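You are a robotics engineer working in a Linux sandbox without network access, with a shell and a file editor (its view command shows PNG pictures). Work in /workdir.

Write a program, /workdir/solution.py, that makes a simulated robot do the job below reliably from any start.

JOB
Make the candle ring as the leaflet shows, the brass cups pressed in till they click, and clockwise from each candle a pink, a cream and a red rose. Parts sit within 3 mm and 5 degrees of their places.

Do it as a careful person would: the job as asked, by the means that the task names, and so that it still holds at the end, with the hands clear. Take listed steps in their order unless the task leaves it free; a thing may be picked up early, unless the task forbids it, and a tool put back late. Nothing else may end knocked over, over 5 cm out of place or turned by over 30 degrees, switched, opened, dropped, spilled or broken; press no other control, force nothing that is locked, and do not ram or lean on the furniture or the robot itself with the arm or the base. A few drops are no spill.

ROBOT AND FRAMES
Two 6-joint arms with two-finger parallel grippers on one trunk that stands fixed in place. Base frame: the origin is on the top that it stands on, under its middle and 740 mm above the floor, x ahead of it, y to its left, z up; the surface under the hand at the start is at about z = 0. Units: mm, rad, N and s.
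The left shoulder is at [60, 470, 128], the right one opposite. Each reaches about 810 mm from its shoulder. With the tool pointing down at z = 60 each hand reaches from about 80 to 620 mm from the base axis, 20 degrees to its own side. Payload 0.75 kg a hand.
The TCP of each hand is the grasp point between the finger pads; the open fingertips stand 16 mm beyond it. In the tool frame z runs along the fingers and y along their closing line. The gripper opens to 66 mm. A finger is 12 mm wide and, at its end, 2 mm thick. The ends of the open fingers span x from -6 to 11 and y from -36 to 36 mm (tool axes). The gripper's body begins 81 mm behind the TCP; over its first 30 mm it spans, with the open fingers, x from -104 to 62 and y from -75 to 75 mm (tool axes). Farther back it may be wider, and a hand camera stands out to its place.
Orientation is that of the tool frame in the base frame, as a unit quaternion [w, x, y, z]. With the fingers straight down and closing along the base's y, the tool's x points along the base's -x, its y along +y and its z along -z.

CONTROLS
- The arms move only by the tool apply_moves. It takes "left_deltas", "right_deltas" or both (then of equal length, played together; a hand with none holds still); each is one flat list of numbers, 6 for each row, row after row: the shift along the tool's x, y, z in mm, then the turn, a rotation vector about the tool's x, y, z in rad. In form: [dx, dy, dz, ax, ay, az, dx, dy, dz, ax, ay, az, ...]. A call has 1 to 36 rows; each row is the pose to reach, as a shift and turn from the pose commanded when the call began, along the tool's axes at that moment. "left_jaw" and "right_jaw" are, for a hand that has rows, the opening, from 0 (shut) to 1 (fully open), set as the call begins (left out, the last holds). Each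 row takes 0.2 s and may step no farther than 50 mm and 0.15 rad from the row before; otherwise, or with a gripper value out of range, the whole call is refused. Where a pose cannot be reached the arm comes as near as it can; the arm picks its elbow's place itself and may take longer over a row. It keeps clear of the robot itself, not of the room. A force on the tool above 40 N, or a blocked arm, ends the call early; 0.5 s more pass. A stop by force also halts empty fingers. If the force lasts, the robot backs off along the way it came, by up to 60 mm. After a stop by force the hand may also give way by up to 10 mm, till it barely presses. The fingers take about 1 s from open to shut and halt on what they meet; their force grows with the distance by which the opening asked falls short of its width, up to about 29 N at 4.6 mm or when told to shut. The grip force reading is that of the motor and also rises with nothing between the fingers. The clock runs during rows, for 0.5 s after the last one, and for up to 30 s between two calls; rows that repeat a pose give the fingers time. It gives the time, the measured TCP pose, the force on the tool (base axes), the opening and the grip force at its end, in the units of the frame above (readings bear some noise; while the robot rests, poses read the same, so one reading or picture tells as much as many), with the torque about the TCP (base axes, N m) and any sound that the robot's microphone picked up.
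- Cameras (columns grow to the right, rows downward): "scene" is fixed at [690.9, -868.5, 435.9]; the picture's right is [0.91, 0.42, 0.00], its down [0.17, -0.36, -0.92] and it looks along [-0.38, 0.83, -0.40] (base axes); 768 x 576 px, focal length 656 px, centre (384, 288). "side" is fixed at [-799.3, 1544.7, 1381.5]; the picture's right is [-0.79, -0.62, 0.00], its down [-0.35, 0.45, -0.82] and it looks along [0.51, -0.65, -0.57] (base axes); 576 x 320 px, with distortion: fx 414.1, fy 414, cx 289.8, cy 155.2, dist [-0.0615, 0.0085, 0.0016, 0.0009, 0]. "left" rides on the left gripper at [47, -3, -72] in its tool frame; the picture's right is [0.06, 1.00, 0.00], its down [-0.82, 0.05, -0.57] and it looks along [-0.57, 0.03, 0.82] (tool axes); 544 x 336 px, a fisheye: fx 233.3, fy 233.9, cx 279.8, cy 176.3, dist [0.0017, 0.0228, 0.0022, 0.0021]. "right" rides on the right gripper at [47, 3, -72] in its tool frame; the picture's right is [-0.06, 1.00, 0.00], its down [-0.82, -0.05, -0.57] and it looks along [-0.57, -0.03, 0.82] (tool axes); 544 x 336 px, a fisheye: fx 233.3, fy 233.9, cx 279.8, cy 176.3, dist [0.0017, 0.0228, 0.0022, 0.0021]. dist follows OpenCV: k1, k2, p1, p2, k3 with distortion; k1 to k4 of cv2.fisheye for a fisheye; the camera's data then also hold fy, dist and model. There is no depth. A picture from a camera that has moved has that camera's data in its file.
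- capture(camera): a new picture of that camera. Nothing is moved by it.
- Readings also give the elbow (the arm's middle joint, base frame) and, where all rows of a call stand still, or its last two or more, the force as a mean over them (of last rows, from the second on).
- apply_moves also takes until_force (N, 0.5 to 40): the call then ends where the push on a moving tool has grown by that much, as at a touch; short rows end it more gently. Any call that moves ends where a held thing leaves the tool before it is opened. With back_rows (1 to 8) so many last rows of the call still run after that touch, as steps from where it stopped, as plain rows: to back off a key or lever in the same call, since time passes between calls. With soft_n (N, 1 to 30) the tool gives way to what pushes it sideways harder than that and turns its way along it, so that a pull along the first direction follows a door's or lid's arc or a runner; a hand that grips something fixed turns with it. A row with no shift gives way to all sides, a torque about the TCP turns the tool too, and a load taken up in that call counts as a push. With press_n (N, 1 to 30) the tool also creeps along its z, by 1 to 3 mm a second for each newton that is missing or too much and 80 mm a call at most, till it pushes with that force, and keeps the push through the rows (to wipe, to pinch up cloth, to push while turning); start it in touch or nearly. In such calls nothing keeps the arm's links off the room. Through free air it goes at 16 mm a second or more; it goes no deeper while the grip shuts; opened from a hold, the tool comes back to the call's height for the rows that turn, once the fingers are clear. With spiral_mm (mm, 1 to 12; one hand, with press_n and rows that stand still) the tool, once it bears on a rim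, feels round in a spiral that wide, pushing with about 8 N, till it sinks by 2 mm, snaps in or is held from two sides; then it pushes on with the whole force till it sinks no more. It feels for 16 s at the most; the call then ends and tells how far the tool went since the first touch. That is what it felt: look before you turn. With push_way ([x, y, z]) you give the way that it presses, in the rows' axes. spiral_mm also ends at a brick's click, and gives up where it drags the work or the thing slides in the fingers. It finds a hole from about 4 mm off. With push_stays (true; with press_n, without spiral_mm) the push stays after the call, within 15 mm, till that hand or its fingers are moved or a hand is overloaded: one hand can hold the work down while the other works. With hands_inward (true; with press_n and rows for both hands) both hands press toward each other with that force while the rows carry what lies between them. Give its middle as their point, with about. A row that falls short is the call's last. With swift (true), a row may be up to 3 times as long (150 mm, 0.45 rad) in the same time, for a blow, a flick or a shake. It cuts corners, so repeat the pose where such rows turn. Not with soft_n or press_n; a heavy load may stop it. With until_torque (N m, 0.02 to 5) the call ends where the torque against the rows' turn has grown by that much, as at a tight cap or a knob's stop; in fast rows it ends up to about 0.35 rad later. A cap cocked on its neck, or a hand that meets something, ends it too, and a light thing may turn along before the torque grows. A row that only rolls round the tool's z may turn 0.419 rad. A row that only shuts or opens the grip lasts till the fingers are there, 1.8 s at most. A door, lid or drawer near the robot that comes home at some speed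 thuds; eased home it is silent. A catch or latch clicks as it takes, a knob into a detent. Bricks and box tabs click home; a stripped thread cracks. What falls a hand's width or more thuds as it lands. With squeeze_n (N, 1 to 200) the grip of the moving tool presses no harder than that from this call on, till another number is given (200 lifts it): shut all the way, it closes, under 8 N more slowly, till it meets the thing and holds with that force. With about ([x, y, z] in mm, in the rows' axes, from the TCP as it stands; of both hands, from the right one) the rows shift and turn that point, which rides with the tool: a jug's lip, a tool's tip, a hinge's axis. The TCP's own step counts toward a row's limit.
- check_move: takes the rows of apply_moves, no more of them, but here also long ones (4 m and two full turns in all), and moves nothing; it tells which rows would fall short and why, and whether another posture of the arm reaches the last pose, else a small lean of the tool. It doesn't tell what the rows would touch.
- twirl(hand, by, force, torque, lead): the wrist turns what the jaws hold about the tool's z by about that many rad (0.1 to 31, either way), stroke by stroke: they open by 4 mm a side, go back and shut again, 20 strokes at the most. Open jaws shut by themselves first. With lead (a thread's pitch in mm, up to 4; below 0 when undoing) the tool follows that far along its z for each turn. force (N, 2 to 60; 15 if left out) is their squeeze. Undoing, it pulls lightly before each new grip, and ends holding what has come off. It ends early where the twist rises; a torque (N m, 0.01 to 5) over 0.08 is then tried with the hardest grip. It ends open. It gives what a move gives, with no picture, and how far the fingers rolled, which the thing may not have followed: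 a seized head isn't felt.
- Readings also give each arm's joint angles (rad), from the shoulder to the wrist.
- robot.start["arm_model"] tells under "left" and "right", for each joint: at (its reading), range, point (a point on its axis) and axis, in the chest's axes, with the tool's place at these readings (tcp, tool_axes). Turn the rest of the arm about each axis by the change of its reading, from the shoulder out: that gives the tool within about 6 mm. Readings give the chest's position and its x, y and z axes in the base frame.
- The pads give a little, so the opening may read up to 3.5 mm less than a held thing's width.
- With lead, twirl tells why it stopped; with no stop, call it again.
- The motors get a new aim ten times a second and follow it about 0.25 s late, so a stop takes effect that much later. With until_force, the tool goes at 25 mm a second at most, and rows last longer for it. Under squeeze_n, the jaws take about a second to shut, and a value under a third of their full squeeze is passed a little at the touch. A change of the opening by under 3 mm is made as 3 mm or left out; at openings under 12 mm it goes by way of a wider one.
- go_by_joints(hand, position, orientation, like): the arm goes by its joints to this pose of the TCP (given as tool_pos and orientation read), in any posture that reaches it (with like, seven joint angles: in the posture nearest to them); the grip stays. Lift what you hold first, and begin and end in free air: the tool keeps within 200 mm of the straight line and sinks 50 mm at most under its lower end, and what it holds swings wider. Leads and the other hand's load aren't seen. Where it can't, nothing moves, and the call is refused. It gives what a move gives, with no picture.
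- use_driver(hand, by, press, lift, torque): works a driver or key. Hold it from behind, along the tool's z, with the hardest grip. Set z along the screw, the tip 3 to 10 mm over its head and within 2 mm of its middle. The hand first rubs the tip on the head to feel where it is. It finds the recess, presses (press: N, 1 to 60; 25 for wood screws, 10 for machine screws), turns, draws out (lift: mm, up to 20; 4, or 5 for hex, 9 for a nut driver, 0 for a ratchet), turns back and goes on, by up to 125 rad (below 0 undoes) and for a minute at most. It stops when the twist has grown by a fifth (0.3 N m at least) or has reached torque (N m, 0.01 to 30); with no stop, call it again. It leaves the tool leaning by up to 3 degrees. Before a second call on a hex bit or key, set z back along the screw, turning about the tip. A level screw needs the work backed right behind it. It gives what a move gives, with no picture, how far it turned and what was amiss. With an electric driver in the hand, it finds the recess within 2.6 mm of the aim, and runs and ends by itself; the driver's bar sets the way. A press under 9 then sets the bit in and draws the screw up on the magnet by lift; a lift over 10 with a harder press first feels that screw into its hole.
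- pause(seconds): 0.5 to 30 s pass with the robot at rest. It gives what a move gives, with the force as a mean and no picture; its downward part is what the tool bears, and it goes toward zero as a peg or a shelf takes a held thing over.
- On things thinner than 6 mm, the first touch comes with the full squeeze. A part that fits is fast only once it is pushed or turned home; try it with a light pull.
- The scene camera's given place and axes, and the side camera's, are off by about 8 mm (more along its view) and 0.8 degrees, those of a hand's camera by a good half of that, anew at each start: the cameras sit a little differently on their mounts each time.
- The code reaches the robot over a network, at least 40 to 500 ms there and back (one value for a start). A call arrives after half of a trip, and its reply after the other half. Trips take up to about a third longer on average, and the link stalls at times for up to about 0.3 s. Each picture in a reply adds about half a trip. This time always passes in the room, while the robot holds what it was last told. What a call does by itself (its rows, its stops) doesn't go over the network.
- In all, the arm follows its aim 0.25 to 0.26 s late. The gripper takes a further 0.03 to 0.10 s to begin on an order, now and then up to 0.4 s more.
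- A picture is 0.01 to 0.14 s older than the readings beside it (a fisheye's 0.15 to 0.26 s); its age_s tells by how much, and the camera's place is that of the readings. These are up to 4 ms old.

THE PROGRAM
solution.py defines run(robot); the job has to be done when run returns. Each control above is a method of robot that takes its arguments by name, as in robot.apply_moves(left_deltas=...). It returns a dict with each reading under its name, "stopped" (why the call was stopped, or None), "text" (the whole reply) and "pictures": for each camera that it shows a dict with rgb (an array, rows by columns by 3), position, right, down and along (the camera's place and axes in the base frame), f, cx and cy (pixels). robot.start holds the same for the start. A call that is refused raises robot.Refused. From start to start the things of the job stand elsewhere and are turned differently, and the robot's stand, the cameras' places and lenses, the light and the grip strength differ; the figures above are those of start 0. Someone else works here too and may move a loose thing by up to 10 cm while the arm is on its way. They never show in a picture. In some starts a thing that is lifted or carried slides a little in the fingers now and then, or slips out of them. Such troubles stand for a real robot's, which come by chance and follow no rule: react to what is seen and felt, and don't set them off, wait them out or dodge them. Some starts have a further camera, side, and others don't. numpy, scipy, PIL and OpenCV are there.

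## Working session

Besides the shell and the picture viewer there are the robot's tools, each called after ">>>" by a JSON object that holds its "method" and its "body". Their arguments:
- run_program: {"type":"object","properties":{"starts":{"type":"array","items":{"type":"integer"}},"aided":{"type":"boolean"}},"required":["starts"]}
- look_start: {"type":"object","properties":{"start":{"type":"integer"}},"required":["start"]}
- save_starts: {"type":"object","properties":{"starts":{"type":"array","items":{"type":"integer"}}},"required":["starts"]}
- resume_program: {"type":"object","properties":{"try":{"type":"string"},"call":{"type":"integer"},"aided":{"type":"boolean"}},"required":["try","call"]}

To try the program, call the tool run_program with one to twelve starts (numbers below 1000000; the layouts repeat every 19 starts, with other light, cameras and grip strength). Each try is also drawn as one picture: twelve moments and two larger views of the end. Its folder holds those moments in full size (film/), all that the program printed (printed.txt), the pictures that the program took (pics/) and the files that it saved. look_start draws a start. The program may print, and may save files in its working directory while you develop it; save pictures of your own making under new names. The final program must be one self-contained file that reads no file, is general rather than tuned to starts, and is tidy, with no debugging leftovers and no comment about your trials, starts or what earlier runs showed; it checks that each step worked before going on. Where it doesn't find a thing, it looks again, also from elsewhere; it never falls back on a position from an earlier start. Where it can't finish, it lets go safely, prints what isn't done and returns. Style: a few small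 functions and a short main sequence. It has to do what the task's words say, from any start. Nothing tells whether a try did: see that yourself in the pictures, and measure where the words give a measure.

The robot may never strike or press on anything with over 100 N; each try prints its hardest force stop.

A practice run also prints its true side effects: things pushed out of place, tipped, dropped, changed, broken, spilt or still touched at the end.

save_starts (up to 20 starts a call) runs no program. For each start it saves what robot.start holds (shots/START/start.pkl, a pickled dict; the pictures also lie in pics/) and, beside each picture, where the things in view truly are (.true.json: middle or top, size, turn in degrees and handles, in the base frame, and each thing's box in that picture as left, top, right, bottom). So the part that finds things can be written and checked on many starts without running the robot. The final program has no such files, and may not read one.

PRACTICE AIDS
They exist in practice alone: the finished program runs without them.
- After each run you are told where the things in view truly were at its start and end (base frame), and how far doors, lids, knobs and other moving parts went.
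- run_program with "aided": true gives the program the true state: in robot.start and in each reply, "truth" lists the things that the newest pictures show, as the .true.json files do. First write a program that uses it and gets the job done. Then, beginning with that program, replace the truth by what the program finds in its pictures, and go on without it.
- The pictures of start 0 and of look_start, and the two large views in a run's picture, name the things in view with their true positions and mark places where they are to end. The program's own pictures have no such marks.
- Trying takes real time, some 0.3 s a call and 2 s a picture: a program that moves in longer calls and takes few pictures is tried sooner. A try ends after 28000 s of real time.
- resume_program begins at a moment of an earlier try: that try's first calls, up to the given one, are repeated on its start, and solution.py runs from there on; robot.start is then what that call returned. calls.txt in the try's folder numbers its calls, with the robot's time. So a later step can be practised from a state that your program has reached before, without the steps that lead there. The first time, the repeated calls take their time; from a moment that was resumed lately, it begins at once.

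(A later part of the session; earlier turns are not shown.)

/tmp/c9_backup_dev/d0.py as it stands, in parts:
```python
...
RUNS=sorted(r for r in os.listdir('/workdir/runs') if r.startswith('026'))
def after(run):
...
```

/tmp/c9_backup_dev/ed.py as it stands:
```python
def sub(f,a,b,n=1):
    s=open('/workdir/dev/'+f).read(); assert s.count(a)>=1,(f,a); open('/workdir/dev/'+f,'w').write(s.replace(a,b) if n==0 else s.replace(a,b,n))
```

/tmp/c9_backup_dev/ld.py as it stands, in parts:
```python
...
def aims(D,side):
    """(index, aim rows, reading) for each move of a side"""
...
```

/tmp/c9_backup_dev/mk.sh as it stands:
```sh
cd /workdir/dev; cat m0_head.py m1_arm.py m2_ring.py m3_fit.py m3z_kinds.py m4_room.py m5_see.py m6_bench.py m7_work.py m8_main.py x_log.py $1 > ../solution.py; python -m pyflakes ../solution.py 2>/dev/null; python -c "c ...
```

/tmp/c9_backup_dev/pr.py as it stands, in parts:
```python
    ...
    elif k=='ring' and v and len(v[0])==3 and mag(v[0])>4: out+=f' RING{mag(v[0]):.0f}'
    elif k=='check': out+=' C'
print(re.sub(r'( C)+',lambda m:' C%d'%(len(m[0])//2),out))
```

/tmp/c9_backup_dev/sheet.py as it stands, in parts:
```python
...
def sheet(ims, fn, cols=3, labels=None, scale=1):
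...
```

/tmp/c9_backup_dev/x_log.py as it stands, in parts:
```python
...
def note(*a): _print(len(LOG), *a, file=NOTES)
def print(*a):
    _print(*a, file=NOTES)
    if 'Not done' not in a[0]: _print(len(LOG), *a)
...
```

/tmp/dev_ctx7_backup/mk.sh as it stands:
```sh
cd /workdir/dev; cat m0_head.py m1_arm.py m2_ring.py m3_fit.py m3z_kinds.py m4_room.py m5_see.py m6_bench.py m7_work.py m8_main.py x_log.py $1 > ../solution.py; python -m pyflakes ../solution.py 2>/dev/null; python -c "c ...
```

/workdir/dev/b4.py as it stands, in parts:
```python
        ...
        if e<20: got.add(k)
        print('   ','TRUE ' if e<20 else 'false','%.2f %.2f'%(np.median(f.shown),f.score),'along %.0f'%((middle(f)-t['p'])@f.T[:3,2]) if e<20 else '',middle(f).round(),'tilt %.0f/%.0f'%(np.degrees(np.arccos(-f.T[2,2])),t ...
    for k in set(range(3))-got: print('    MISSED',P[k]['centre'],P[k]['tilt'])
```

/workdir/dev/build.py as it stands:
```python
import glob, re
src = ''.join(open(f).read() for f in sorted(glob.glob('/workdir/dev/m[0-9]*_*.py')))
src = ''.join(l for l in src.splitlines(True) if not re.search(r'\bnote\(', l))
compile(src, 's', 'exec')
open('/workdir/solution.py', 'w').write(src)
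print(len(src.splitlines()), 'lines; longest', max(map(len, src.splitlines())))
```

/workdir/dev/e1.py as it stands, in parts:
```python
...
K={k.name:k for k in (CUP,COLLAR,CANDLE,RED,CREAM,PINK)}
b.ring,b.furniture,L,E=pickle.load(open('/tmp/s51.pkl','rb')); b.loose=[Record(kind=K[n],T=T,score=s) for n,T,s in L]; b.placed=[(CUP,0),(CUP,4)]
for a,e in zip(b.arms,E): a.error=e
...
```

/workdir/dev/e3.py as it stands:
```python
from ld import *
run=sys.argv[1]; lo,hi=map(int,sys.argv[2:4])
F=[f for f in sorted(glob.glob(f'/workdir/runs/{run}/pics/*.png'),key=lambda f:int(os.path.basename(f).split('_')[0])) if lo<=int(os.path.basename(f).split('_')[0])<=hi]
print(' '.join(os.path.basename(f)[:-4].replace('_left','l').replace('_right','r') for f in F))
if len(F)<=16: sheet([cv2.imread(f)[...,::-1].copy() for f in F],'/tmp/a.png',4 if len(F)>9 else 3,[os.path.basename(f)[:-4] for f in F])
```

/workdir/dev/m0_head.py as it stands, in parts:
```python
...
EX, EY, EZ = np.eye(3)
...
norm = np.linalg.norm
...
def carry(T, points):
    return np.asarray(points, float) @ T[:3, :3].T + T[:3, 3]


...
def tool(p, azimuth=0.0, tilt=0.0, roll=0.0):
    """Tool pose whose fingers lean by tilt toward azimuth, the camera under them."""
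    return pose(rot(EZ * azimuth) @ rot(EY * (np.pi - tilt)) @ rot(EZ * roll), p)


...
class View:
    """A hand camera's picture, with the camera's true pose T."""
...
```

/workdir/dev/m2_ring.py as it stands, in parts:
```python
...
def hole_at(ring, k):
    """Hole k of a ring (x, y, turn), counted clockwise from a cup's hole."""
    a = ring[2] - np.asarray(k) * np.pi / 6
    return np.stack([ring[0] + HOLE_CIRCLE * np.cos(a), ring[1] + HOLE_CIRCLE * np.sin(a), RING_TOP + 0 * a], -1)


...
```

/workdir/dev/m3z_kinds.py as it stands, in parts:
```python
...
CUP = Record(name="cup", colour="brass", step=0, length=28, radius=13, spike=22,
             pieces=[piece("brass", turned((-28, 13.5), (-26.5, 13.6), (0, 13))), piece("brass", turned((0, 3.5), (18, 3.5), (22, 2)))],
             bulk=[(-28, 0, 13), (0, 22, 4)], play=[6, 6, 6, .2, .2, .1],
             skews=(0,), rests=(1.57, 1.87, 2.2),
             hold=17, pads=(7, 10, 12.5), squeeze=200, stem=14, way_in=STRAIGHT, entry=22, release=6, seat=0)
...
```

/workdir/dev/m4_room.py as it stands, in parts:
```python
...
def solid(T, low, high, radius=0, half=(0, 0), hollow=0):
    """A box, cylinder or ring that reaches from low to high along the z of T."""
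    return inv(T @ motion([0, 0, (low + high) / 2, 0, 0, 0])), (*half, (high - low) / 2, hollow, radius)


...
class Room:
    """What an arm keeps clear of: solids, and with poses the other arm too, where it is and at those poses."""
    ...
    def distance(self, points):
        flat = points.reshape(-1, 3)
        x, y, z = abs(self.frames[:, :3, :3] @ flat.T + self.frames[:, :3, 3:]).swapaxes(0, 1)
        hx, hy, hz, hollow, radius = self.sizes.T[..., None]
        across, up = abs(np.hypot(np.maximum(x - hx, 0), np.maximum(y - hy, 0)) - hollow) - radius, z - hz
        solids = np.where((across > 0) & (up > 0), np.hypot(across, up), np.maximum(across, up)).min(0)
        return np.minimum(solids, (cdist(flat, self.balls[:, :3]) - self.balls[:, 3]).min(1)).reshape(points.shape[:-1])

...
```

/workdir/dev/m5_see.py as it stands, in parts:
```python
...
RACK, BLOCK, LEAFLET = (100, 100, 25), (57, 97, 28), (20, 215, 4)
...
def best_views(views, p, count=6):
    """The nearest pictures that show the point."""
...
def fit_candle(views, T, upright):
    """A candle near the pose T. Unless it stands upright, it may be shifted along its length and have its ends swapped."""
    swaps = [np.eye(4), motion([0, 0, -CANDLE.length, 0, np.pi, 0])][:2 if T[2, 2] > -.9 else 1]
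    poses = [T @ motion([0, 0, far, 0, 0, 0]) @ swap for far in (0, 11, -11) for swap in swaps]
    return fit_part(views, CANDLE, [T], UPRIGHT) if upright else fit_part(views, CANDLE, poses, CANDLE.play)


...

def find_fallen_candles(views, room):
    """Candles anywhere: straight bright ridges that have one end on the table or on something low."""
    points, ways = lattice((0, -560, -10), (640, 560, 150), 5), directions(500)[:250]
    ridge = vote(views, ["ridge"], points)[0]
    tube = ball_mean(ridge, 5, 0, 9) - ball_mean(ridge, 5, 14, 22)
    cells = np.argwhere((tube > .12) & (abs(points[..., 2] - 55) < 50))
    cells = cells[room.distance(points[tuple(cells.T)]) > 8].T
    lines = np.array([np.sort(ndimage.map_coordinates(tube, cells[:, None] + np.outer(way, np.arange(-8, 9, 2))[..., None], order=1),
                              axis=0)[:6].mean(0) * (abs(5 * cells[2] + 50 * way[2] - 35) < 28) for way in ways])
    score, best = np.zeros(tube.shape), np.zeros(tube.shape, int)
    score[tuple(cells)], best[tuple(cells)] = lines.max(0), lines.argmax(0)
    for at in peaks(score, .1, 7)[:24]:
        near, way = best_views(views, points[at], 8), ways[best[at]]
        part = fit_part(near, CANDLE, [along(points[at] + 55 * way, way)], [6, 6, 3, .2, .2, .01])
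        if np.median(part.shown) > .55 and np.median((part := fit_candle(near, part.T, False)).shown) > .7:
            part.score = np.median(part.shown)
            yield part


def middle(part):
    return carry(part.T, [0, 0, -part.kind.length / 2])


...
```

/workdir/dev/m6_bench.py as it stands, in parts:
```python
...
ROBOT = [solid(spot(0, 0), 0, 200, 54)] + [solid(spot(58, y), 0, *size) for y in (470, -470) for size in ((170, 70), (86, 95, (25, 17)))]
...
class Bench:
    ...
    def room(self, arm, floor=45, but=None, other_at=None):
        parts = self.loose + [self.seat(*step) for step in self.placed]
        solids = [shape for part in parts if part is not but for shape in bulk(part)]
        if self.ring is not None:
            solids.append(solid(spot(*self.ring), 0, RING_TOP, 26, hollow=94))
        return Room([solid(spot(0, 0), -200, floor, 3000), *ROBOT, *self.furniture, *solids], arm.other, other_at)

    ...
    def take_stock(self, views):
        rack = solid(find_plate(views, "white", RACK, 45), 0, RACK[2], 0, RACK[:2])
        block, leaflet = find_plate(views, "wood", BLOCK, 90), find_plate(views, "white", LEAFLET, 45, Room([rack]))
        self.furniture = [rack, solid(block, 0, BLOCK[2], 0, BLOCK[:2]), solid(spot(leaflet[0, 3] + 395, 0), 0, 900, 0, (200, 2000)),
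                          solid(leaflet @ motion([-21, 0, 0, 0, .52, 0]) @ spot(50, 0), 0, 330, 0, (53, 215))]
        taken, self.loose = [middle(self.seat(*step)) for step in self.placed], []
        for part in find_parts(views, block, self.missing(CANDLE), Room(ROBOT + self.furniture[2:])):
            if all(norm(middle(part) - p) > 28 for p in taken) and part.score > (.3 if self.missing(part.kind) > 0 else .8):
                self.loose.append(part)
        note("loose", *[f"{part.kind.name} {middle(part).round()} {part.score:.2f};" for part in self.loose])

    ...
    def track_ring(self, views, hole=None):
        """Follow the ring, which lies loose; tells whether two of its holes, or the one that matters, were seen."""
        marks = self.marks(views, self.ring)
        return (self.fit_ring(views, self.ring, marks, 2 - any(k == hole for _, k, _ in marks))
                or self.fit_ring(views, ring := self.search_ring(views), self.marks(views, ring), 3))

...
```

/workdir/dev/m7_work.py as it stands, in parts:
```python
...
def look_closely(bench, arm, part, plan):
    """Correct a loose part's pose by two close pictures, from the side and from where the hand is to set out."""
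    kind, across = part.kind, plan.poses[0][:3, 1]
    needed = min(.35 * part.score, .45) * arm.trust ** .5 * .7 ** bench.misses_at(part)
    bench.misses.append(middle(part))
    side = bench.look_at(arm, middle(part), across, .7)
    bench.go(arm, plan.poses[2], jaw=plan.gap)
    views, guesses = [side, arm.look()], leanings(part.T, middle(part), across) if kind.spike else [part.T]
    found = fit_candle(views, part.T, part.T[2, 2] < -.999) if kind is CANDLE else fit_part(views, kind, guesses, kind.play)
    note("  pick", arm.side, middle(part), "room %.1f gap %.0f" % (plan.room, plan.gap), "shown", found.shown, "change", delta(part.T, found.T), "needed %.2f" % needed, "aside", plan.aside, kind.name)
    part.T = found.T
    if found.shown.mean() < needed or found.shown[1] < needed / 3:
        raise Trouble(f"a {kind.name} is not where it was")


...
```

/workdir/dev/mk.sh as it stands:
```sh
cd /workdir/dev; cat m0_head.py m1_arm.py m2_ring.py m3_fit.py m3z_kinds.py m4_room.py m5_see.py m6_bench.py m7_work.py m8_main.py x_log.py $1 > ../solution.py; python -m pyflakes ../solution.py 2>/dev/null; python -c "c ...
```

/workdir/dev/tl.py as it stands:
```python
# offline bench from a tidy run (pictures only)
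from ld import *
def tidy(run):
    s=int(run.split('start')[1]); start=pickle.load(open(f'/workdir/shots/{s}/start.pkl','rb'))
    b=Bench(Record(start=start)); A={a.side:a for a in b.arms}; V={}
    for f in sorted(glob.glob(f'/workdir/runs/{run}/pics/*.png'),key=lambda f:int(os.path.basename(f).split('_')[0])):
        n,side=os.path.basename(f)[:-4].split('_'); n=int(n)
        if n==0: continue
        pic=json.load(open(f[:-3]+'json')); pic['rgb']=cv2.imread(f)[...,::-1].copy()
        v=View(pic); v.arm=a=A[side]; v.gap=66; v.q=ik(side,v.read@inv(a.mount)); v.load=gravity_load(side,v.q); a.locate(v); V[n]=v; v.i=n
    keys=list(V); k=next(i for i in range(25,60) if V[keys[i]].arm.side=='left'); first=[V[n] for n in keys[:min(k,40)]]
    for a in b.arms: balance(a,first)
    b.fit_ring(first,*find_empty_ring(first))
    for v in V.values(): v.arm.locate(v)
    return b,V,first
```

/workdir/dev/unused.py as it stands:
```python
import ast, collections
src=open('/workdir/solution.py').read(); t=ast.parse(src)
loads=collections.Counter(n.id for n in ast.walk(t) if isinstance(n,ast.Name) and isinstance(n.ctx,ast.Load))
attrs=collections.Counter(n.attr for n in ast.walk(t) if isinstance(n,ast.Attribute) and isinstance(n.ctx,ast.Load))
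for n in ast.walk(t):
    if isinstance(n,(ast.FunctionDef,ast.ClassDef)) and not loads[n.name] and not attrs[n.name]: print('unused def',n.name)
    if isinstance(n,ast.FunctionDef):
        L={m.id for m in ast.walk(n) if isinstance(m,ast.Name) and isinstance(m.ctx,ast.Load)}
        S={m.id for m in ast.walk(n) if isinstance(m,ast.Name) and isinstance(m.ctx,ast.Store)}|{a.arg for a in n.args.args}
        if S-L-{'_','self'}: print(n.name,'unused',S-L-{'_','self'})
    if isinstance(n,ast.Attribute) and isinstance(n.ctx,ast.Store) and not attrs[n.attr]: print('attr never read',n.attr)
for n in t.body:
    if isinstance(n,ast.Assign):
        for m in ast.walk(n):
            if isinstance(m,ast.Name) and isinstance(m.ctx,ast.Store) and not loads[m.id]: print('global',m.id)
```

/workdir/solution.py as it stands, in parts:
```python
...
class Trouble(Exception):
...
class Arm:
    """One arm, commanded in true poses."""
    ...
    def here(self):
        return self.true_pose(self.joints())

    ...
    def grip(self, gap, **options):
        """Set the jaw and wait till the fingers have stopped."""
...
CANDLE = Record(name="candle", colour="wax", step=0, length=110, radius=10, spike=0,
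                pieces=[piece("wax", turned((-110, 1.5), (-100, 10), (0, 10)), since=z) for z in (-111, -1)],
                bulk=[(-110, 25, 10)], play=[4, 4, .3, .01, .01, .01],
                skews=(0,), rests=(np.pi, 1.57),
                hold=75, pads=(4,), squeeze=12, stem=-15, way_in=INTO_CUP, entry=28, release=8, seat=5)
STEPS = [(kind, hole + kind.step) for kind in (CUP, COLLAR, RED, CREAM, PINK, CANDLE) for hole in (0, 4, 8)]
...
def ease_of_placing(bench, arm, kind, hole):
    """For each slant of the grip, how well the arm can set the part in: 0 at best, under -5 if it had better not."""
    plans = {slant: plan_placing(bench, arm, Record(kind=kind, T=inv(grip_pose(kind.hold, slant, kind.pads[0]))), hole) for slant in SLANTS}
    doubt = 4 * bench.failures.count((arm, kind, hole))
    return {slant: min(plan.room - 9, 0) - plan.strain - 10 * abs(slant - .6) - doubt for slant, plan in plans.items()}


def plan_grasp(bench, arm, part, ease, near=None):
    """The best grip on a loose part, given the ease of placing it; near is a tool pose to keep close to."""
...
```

```bash
cd /workdir/dev; python e3.py 027_start53 214 257; sed -n 238,254p ../runs/027_start53/calls.txt | tr '\n' ';'
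```

```text
214r 216l 232r 234l 240r 243r 254l 257l
238 494.3 s capture;239 496.9 s apply_moves;240 498.6 s pause;241 498.9 s capture;242 502.4 s apply_moves;243 504.2 s pause;244 504.5 s capture;245 509.6 s apply_moves;246 511.3 s pause;247 511.7 s capture;248 515.1 s apply_moves;249 516.8 s pause;250 517.2 s capture;251 520.2 s apply_moves;252 521.9 s pause;253 522.3 s capture;254 526.1 s apply_moves;
```

View /tmp/a.png

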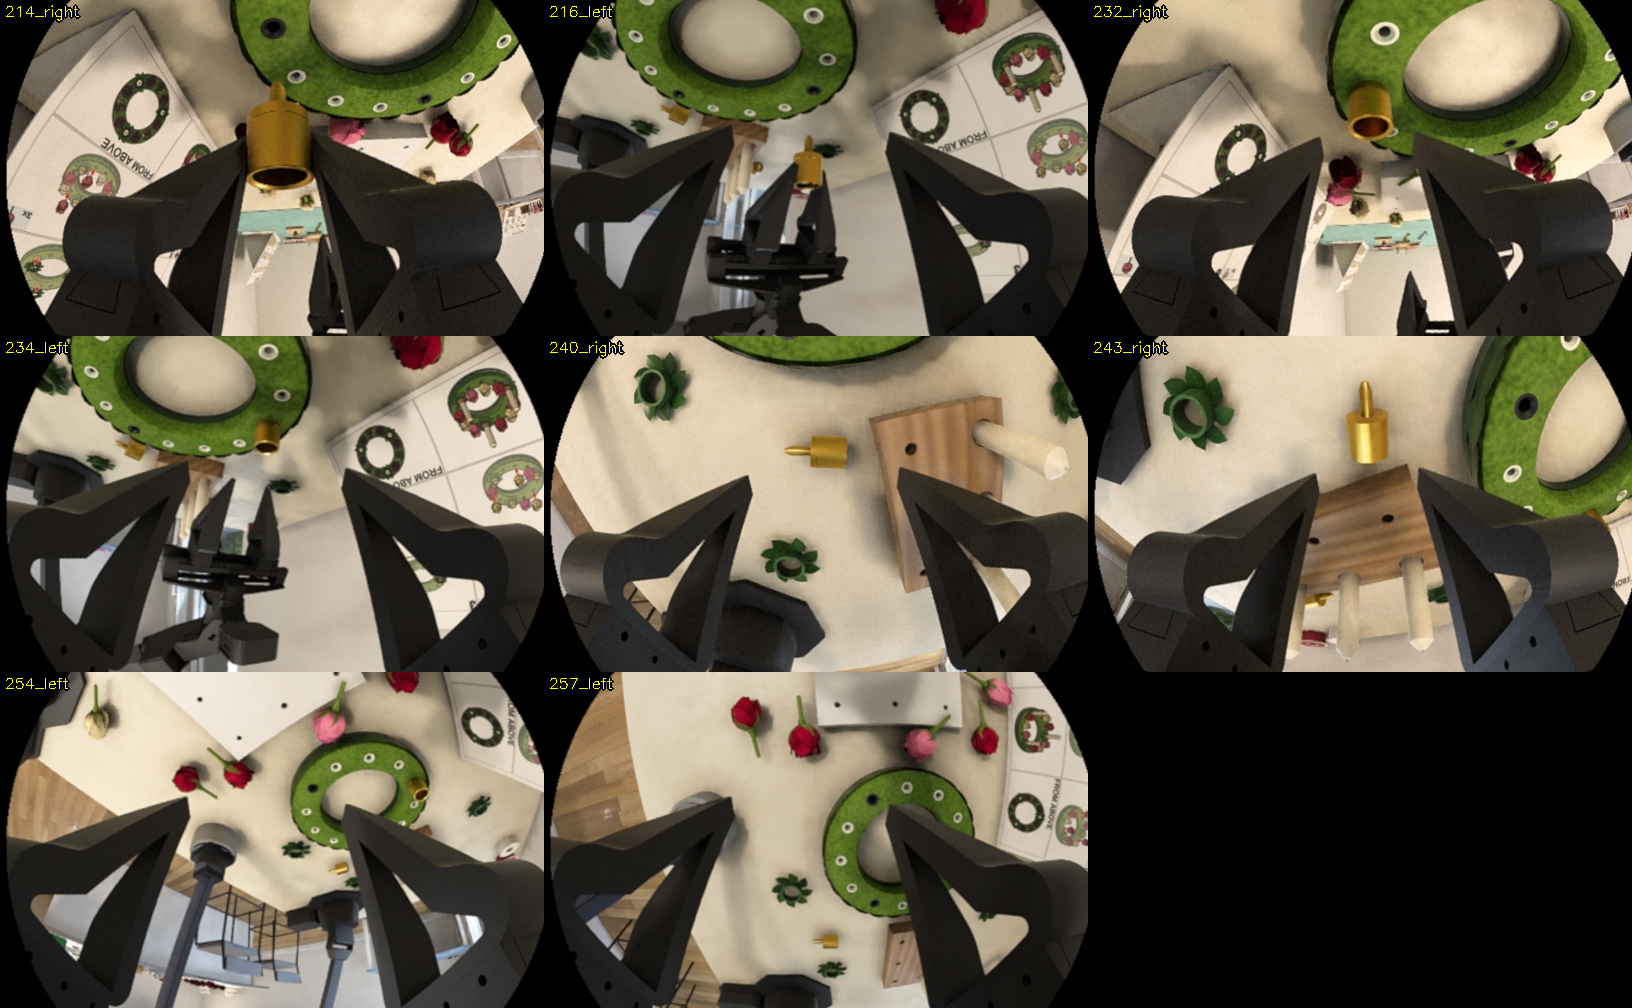

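```bash
cd /workdir/dev; cat > e4.py <<'EOF'
from tl import *
import ld; ld.note=lambda *a:None
b,V,first=tidy('027_start53')
b.take_stock(first); print([(middle(p).round(),p.T[:3,2]) for p in b.loose if p.kind is CUP])
print(V[243].tool[:3,3]+65*V[243].tool[:3,2], V[243].tool[:3,2])
b.placed=[(CUP,0)]; sec=[v for k,v in V.items() if 254<=k<=379]; b.track_ring(sec); b.take_stock(sec); print([(middle(p).round(),p.T[:3,2]) for p in b.loose if p.kind is CUP])
EOF
python e4.py; sed -n 224,238p ../runs/027_start53/calls.txt | tr '\n' ';'
```

```text
[(array([ 440., -425.,   12.]), array([-0.1 ,  0.99, -0.  ])), (array([ 246., -250.,   13.]), array([-0.93,  0.36,  0.01])), (array([ 342., -533.,   12.]), array([-0.25, -0.97, -0.03]))]
[ 250.1  -250.68   23.6 ] [ 0.16 -0.06 -0.99]
[(array([ 440., -425.,   12.]), array([-0.11,  0.99, -0.  ])), (array([ 172., -252.,   13.]), array([-0.99,  0.15, -0.  ]))]
224 471.5 s apply_moves;225 473.2 s pause;226 473.6 s capture;227 476.2 s apply_moves;228 477.9 s pause;229 478.3 s capture;230 480.7 s apply_moves;231 482.4 s pause;232 482.8 s capture;233 486.7 s apply_moves;234 488.4 s pause;235 488.7 s capture;236 492.2 s apply_moves;237 493.9 s pause;238 494.3 s capture;
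```

```bash
cd /workdir/dev; cat > x_slip.py <<'EOF'

DROP, TODO, RNG = [None], [], []
_send = Arm.send
def _slipping_send(self, aims, jaw=None, **o):
    if self.held and DROP[0] is not None and DROP[0] >= 0:
        DROP[0] -= 1
        if DROP[0] < 0:
            DROP[0] = None
            n = len(aims) if len(aims) < 9 else RNG[0].integers(3, len(aims))
            _send(self, aims[:n], jaw, **o)
            note('DROP', self.held.kind.name, (self.here() @ self.held.T)[:3, 3])
            gap = self.gap(); self.held = None; self.grip(gap + 14); self.grip(0)
            raise Trouble('deliberate drop')
    return _send(self, aims, jaw, **o)
Arm.send = _slipping_send
_take, _insert, _run0 = take, insert, _run
def take(bench, arm, part, plan):
    n = len(bench.placed); DROP[0] = None
    for k, mode in TODO:
        if k == n:
            TODO.remove((k, mode)); DROP[0] = mode; break
    return _take(bench, arm, part, plan)
def insert(bench, arm, *a):
    if DROP[0] == -5: DROP[0] = 0
    return _insert(bench, arm, *a)
def _run(robot):
    RNG.append(rng := np.random.default_rng(int(robot.start['pictures']['left']['rgb'].sum())))
    for k in [rng.integers(0, 3), rng.integers(3, 6), rng.integers(6, 15), rng.integers(15, 18)]:
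        TODO.append((int(k), int(rng.choice([0, 0, 1, 2, -5]))))
    note('todo', TODO)
    _run0(robot)
EOF
python - <<'EOF'
s=open('/workdir/dev/pr.py').read()
if 'DROP' not in s:
    s=s.replace("    elif k=='check'","    elif k=='DROP': out+=f' DROP({v[0][0]:.0f},{v[0][1]:.0f},{v[0][2]:.0f})'\n    elif k=='check'"); open('/workdir/dev/pr.py','w').write(s)
EOF
cp ../solution.py old/solution_027.py; sh mk.sh x_slip.py; cat > e5.py <<'EOF'
from tl import *
import ld,time; ld.note=lambda *a:None
b,V,first=tidy('027_start52'); keys=list(V)
last=[V[k] for k in keys[-40:]]; print(''.join(v.arm.side[0] for v in last))
b.placed=STEPS[:-1]; print(b.track_ring(last)); t0=time.time(); b.take_stock(last); print(time.time()-t0)
for p in b.loose: print(p.kind.name, middle(p).round(), p.T[:3,2], '%.2f'%p.score)
ease={a:ease_of_placing(b,a,CANDLE,8) for a in b.arms}
for a in b.arms:
    p=plan_grasp(b,a,[p for p in b.loose if p.kind is CANDLE][0],ease[a]); print(a.side,p.room,p.merit)
EOF
python e5.py
```

```text
llllllllllllllllllllrrrrrrrrrrrrrrrrrrrr
True
29.269201517105103Traceback (most recent call last):
  File "/workdir/dev/e5.py", line 9, in <module>
    p=plan_grasp(b,a,[p for p in b.loose if p.kind is CANDLE][0],ease[a]); print(a.side,p.room,p.merit)
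                     ~~~~~~~~~~~~~~~~~~~~~~~~~~~~~~~~~~~~~~~~^^^
IndexError: list index out of range
```

```bash
cd /workdir/dev; cat > e5.py <<'EOF'
from tl import *
import ld,time,functools; ld.note=lambda *a:None
View.maps=functools.lru_cache(100)(View.maps)
b,V,first=tidy('027_start52'); keys=list(V)
last=[V[k] for k in keys[-40:]]
b.placed=STEPS[:-1]; print(b.track_ring(last), b.ring)
_fp=ld.fit_part
def fp(views,kind,g,s):
    p=_fp(views,kind,g,s)
    if kind is CANDLE: print(len(g),middle(p).round(),p.T[:3,2],'%.2f'%np.median(p.shown),p.shown)
    return p
ld.fit_part=fp
b.take_stock(last)
p=hole_at(b.ring,8); print(p)
vs=best_views(last,p,9); sheet([v.rgb for v in vs],'/tmp/a.png',3,[str(v.i) for v in vs])
EOF
python e5.py
```

```text
True [374.8    8.7    0.86]
1 [562. 212.   6.] [-0.01 -0.98 -0.2 ] 0.67 [0.58 0.69 0.69 0.66 0.72 0.36 0.64 0.76]
6 [561. 209.  11.] [0.04 1.   0.04] 0.63 [0.59 0.6  0.65 0.66 0.63 0.38 0.66 0.63]
1 [560. 185.  51.] [ 0.8   0.29 -0.53] 0.44 [0.66 0.41 0.62 0.41 0.35 0.08 0.63 0.46]
1 [ 361. -124.   64.] [-0.35 -0.72 -0.6 ] 0.43 [0.34 0.56 0.9  0.37 0.18 0.49 0.22 0.89]
1 [116. 410.  95.] [-0.39 -0.1  -0.92] 0.16 [0.   0.02 0.44 0.3  0.24 1.09 0.08 0.  ]
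1 [ 382. -102.   55.] [-0.36 -0.76 -0.55] 0.56 [0.51 0.28 0.7  0.76 0.61 0.24 0.5  0.69]
6 [382. -99.  57.] [-0.33 -0.75 -0.57] 0.57 [0.47 0.31 0.71 0.72 0.7  0.25 0.49 0.66]
1 [394. -85.  74.] [ 0.69  0.22 -0.69] 0.26 [0.24 0.23 0.54 0.21 0.43 0.28 0.25 0.4 ]
1 [ 623. -412.   74.] [ 0.47  0.   -0.88] 0.33 [0.49 0.45 0.39 0.27 0.34 0.33 0.22 0.21]
1 [ 610. -413.   98.] [ 0.47  0.02 -0.88] 0.23 [0.52 0.46 0.25 0.18 0.2  0.4  0.12 0.18]
1 [422.  86.  86.] [ 0.55 -0.18 -0.82] 0.30 [0.13 0.33 0.18 0.26 0.26 0.34 0.5  0.73]
1 [  28. -394.   90.] [-0.5  -0.06 -0.86] 0.31 [0.28 0.45 0.35 0.55 0.   0.56 0.   0.  ]
1 [407. 357.  41.] [-0.27 -0.2  -0.94] 0.20 [0.23 0.08 0.33 0.29 0.51 0.05 0.17 0.12]
1 [ 96. 349.  78.] [-0.49  0.26 -0.83] 0.19 [0.38 0.14 0.   0.17 0.47 0.21 0.2  0.  ]
1 [433. 225.   6.] [-0.    1.   -0.02] 0.33 [0.28 0.23 0.37 0.36 0.26 0.3  0.55 0.45]
1 [585. 201.  85.] [ 0.67  0.4  -0.62] 0.51 [0.51 0.61 0.52 0.23 0.6  0.51 0.44 0.5 ]
1 [419. 195.  27.] [ 0.41  0.6  -0.68] 0.35 [0.2  0.18 0.51 0.31 0.29 0.58 0.39 0.63]
1 [554. 335.  17.] [ 0.32  0.87 -0.38] 0.36 [0.3  0.29 0.37 0.35 0.64 0.61 0.66 0.28]
1 [552. 298.  39.] [ 0.2   0.59 -0.78] 0.36 [0.42 0.39 0.26 0.38 0.24 0.31 0.34 0.66]
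1 [ 613. -446.   94.] [ 0.55 -0.07 -0.83] 0.20 [0.19 0.5  0.16 0.38 0.35 0.21 0.2  0.02]
1 [241. 248.  28.] [ 0.    0.85 -0.53] 0.34 [0.36 0.34 0.19 0.49 0.08 0.34 0.1  0.43]
1 [ 124. -509.   95.] [-0.28 -0.2  -0.94] 0.28 [0.49 0.66 0.29 0.4  0.26 0.06 0.   0.  ]
1 [177. 476.  93.] [-0.36 -0.04 -0.93] 0.02 [0.42 0.01 0.09 0.12 0.04 0.   0.   0.  ]
1 [555. 369.  42.] [ 0.44 -0.15 -0.88] 0.40 [0.21 0.43 0.32 0.52 0.49 0.46 0.37 0.35]
1 [113. 354.  44.] [-0.41  0.6  -0.68] 0.17 [0.07 0.03 0.06 0.04 0.73 0.68 0.41 0.27]
1 [238. 190.  49.] [ 0.08 -0.33 -0.94] 0.23 [0.45 0.29 0.46 0.09 0.44 0.1  0.15 0.17]
[281.41  26.09  36.  ]
```

View /tmp/a.png

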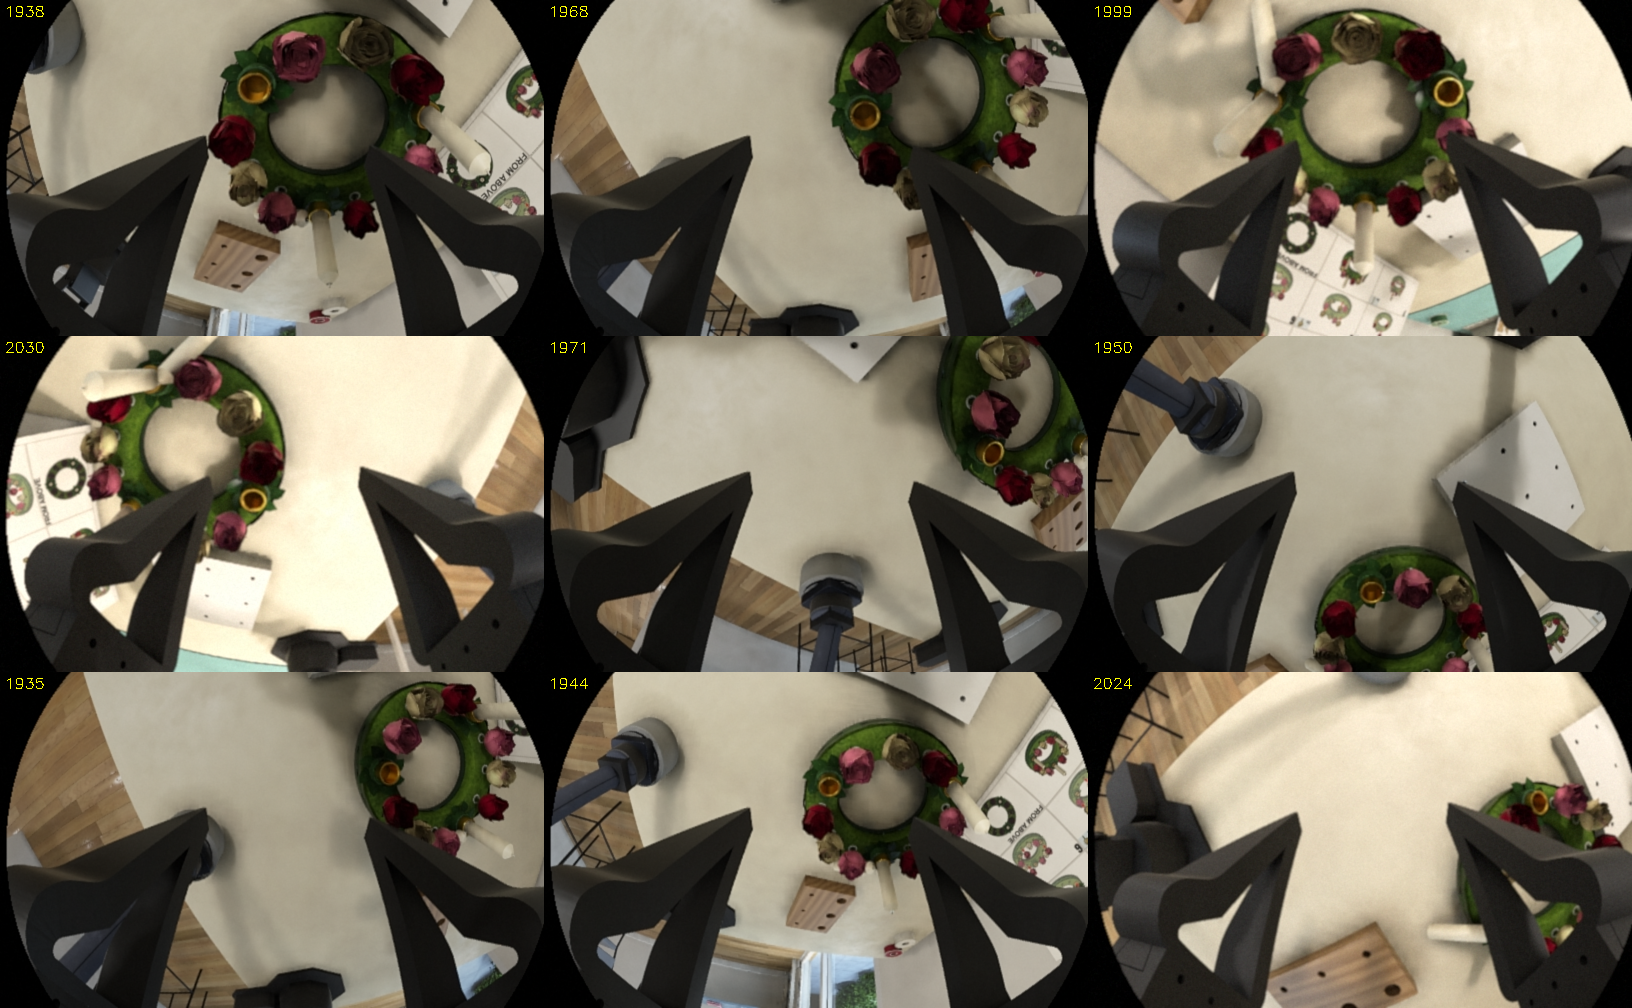

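```bash
cd /workdir/dev; cat > b7.py <<'EOF'
from d0 import *
import ld,functools; ld.note=lambda *a:None
View.maps=functools.lru_cache(100)(View.maps)
src=open('m5_see.py').read(); a=src.index('def find_fallen_candles'); b=src.index('def middle')
exec(src[a:b].replace('> .55','> .4').replace('> .7:','> .4:'),vars(ld))
for run in RUNS[int(sys.argv[1])::2]:
    D,views,T=after(run); P=[t for t in T if t['name']=='candle']; fu=D['end']['furniture']
    F=list(ld.find_fallen_candles(views,Room(ROBOT+fu[2:]))); got=set(); print(run)
    for f in sorted(F,key=lambda f:-np.median(f.shown)):
        k=min(range(3),key=lambda k:norm(P[k]['p']-middle(f))); t=P[k]; e=norm(t['p']-middle(f))
        if e<20 and k in got: continue
        if e<20: got.add(k)
        ax=carry(f.T,np.outer([-100,-75,-55,-35,-10],EZ))
        print('   ','TRUE ' if e<20 else 'near ' if e<60 else 'false','%.2f %.2f'%(np.median(f.shown),f.score),middle(f).round(),'leaf %.0f rack %.0f block %.0f low %.0f'%(Room(fu[2:]).distance(ax).min(),Room(fu[:1]).distance(ax).min(),Room(fu[1:2]).distance(ax).min(),ax[:,2].min()))
    for k in set(range(3))-got: print('    MISSED',P[k]['centre'],P[k]['tilt'])
EOF
(python b7.py 0 > /tmp/o0.txt 2>&1 & python b7.py 1 > /tmp/o1.txt 2>&1; wait); cat /tmp/o0.txt /tmp/o1.txt
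```

```text
026_start19
    TRUE  1.16 1.16 [ 292. -119.   19.] leaf 267 rack 261 block 29 low 12
    TRUE  0.90 0.90 [ 461. -144.   11.] leaf 161 rack 295 block 10 low 11
    TRUE  0.90 0.90 [ 342. -109.   92.] leaf 244 rack 273 block 63 low 47
    false 0.61 0.61 [554. 126.   9.] leaf 0 rack 119 block 283 low 9
    false 0.59 0.59 [564. 238.   9.] leaf 0 rack 122 block 391 low 7
    false 0.56 0.56 [386. 353.  23.] leaf 130 rack 0 block 522 low 22
    false 0.55 0.55 [380. 353.  24.] leaf 136 rack 0 block 522 low 22
    false 0.49 0.49 [559. 396.  47.] leaf 0 rack 118 block 565 low 12
    false 0.49 0.49 [324. 172.  38.] leaf 222 rack 0 block 341 low -6
    false 0.43 0.43 [568. 249.  51.] leaf 0 rack 127 block 440 low 12
026_start22
    TRUE  0.91 0.91 [  12. -310.   11.] leaf 540 rack 419 block 269 low 6
    TRUE  0.72 0.72 [ 379. -257.   62.] leaf 262 rack 372 block 0 low 17
    TRUE  0.69 0.69 [ 379. -324.   64.] leaf 323 rack 438 block 0 low 19
    near  0.65 0.65 [  30. -319.   34.] leaf 521 rack 423 block 243 low 10
    false 0.54 0.54 [500. 225.  36.] leaf 7 rack 117 block 422 low 17
    false 0.51 0.51 [540. 214. 101.] leaf 0 rack 173 block 457 low 60
    false 0.49 0.49 [508. 179.  58.] leaf 0 rack 118 block 394 low 29
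    false 0.47 0.47 [ 607. -457.   40.] leaf 87 rack 610 block 195 low 3
026_start28
    TRUE  0.91 0.91 [275. -77.  92.] leaf 290 rack 244 block 121 low 47
    TRUE  0.91 0.91 [ 205. -140.   10.] leaf 333 rack 281 block 118 low 10
    TRUE  0.86 0.86 [ 266. -193.   11.] leaf 330 rack 314 block 72 low 11
    false 0.62 0.62 [541. 230.  24.] leaf 0 rack 90 block 381 low 10
    false 0.46 0.46 [576. 250.  85.] leaf 0 rack 146 block 445 low 50
    false 0.45 0.45 [526. 260.  41.] leaf 0 rack 77 block 430 low 9
    false 0.43 0.43 [557. 245.  54.] leaf 0 rack 120 block 435 low 14
026_start31
    TRUE  0.95 0.95 [ 305. -121.   92.] leaf 286 rack 287 block 57 low 47
    TRUE  0.91 0.91 [ 228. -193.   10.] leaf 345 rack 318 block 84 low 10
    TRUE  0.82 0.82 [ 404. -326.   76.] leaf 363 rack 494 block 6 low 34
    false 0.64 0.64 [569.  99.  11.] leaf 0 rack 130 block 254 low 10
    false 0.60 0.60 [573. 232.  11.] leaf 0 rack 128 block 379 low 10
    false 0.58 0.58 [568. 373.  19.] leaf 0 rack 119 block 513 low 9
    false 0.56 0.56 [429. 309.  21.] leaf 133 rack 0 block 434 low 20
    false 0.52 0.52 [600. 229.  89.] leaf 0 rack 167 block 423 low 52
    false 0.47 0.47 [143.  78.  57.] leaf 411 rack 133 block 307 low 17
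    false 0.45 0.45 [251. 242.  24.] leaf 308 rack 0 block 371 low 23
    false 0.40 0.40 [312.  -2.  15.] leaf 224 rack 131 block 133 low 2
026_start36
    TRUE  0.90 0.90 [ 264. -228.   57.] leaf 263 rack 340 block 13 low 12
    TRUE  0.90 0.90 [ 249. -299.   10.] leaf 298 rack 367 block 15 low 9
    TRUE  0.89 0.89 [ 378. -388.   86.] leaf 311 rack 500 block 13 low 41
    false 0.63 0.63 [500. 103.  22.] leaf 0 rack 110 block 298 low 12
    false 0.51 0.51 [ 357. -207.   -1.] leaf 141 rack 318 block 6 low -3
026_start20
    TRUE  0.82 0.82 [510. -97.  10.] leaf 31 rack 261 block 55 low 8
    TRUE  0.70 0.70 [ 430. -328.   62.] leaf 310 rack 490 block 0 low 17
    false 0.66 0.66 [568. 144.  19.] leaf 0 rack 132 block 291 low 9
    false 0.65 0.65 [561. 143.  60.] leaf 0 rack 123 block 299 low 38
    false 0.55 0.55 [295. 173.  28.] leaf 225 rack 2 block 343 low 27
    false 0.49 0.49 [557. 257.  58.] leaf 2 rack 124 block 422 low 19
    false 0.45 0.45 [561. 201.  56.] leaf 0 rack 127 block 385 low 13
    false 0.42 0.42 [ 412. -155.    8.] leaf 149 rack 314 block 10 low 5
    MISSED [450.0, -131.0, 55.0] 0
026_start27
    TRUE  0.94 0.94 [ 409. -142.   46.] leaf 172 rack 300 block 39 low 46
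    TRUE  0.91 0.91 [369. -52.  10.] leaf 175 rack 168 block 83 low 9
    TRUE  0.77 0.77 [ 445. -185.   45.] leaf 180 rack 314 block 8 low 13
    false 0.69 0.69 [564.  80.  10.] leaf 0 rack 138 block 244 low 10
    false 0.62 0.62 [567. 198.  11.] leaf 0 rack 133 block 353 low 9
    near  0.61 0.61 [ 400. -177.   14.] leaf 195 rack 332 block 0 low 7
    near  0.60 0.60 [ 386. -176.   13.] leaf 205 rack 335 block 4 low 8
    false 0.58 0.58 [564. 339.  27.] leaf 0 rack 123 block 490 low 10
    false 0.45 0.45 [273.  41.  27.] leaf 258 rack 83 block 203 low 7
    false 0.42 0.42 [572. 191.  49.] leaf 0 rack 117 block 361 low 28
026_start30
    TRUE  1.00 1.00 [ 377. -280.   40.] leaf 277 rack 357 block 12 low 40
    TRUE  0.96 0.96 [ 260. -227.   11.] leaf 317 rack 316 block 12 low 10
    TRUE  0.91 0.91 [ 289. -260.   11.] leaf 320 rack 338 block 0 low 10
    false 0.61 0.61 [548. 173.  23.] leaf 5 rack 109 block 407 low 19
    false 0.53 0.53 [558. 169.  46.] leaf 0 rack 106 block 414 low 22
    false 0.49 0.49 [ 155. -348.   52.] leaf 510 rack 458 block 108 low 11
026_start35
    TRUE  0.91 0.91 [561. -96.  11.] leaf 4 rack 227 block 203 low 11
    TRUE  0.86 0.86 [ 232. -266.   11.] leaf 301 rack 347 block 29 low 11
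    TRUE  0.85 0.85 [ 296. -212.   56.] leaf 261 rack 327 block 13 low 11
    false 0.56 0.56 [500. 148.  26.] leaf 0 rack 96 block 351 low 10
    false 0.45 0.45 [ 612. -491.   62.] leaf 82 rack 631 block 205 low 27
026_start37
    TRUE  0.94 0.94 [378.   6.  46.] leaf 185 rack 229 block 47 low 46
    TRUE  0.67 0.67 [319.   1.  72.] leaf 255 rack 264 block 119 low 27
    false 0.60 0.60 [565. 276.  11.] leaf 0 rack 127 block 309 low 11
    false 0.55 0.55 [116. 235.  50.] leaf 433 rack 125 block 415 low 9
    false 0.52 0.52 [576. 285. 106.] leaf 0 rack 160 block 365 low 73
    false 0.49 0.49 [563. 282.  55.] leaf 0 rack 125 block 347 low 20
    MISSED [500.0, -105.0, 61.0] 0
```

```bash
cd /workdir/dev; cat > /tmp/e.py <<'EOF'
import sys; sys.path.insert(0,'/workdir/dev')
from ed import sub
sub('m5_see.py','''        if np.median(part.shown) > .55 and np.median((part := fit_candle(near, part.T, False)).shown) > .7:
            part.score = np.median(part.shown)
            yield part
''','''        if np.median(part.shown) > .45:
            part = fit_candle(near, part.T, False)
            part.score = np.median(part.shown) - .25 * (room.distance(carry(part.T, np.outer([-100, -55, -10], EZ))).min() < 8)
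            if part.score > .5:
                yield part
''')
sub('m5_see.py','''"""Candles anywhere: straight bright ridges that have one end on the table or on something low."""''','''"""Candles anywhere: straight bright ridges that have one end low down, and are no edges of the room's things."""''')
sub('m6_bench.py','self.furniture = [rack, solid(block, 0, BLOCK[2], 0, BLOCK[:2]), solid','self.furniture = [solid(block, 0, BLOCK[2], 0, BLOCK[:2]), rack, solid')
sub('m6_bench.py','self.furniture[2:]','self.furniture[1:]')
sub('m7_work.py','needed = min(.35 * part.score, .45) * arm.trust','needed = (.4 if kind is CANDLE else min(.35 * part.score, .45)) * arm.trust')
EOF
python /tmp/e.py; cat > e5.py <<'EOF'
from tl import *
import ld,time,functools; ld.note=lambda *a:None
View.maps=functools.lru_cache(100)(View.maps)
b,V,first=tidy('027_start52'); keys=list(V)
b.placed=STEPS[:-1]; b.ring=np.array([374.8,8.7,.86])
for n in (1,2,3):
    last=[V[k] for k in keys[-40*n:][:40]]; print(''.join(v.arm.side[0] for v in last), b.track_ring(last)); b.take_stock(last)
    for p in b.loose: print(p.kind.name, middle(p).round(), p.T[:3,2], '%.2f'%p.score)
    ease={a:ease_of_placing(b,a,CANDLE,8) for a in b.arms}
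    for c in [p for p in b.loose if p.kind is CANDLE]:
      for a in b.arms:
        p=plan_grasp(b,a,c,ease[a]); print(a.side,p.room,p.merit)
EOF
python e5.py
```

```text
llllllllllllllllllllrrrrrrrrrrrrrrrrrrrr True
candle [382. -99.  57.] [-0.33 -0.75 -0.57] 0.58
left -5.773504883232908 -28.99567731288694
right -6.184961243945875 -32.29722090225136
llllllllllllllllllllrrrrrrrrrrrrrrrrrrrr True
candle [ 364. -127.   53.] [-0.11 -0.55 -0.83] 0.62
left -7.485939822454711 -33.5792477627963
right 7.922200049836523 1.827865077313521
llllllllllllllllllllrrrrrrrrrrrrrrrrrrrr True
candle [ 373. -120.   41.] [-0.29 -0.74 -0.61] 0.88
left -12.24437158573005 -51.224259026627145
right -3.5033600961108533 -22.856114434397874
```

```bash
cd /workdir/dev; sh mk.sh x_slip.py; python build.py >/dev/null 2>&1; python unused.py; sh mk.sh x_slip.py
```

```text
unused def run
unused def __init__
unused def __init__
unused def __init__
unused def __init__
unused def __init__
unused def __init__
```

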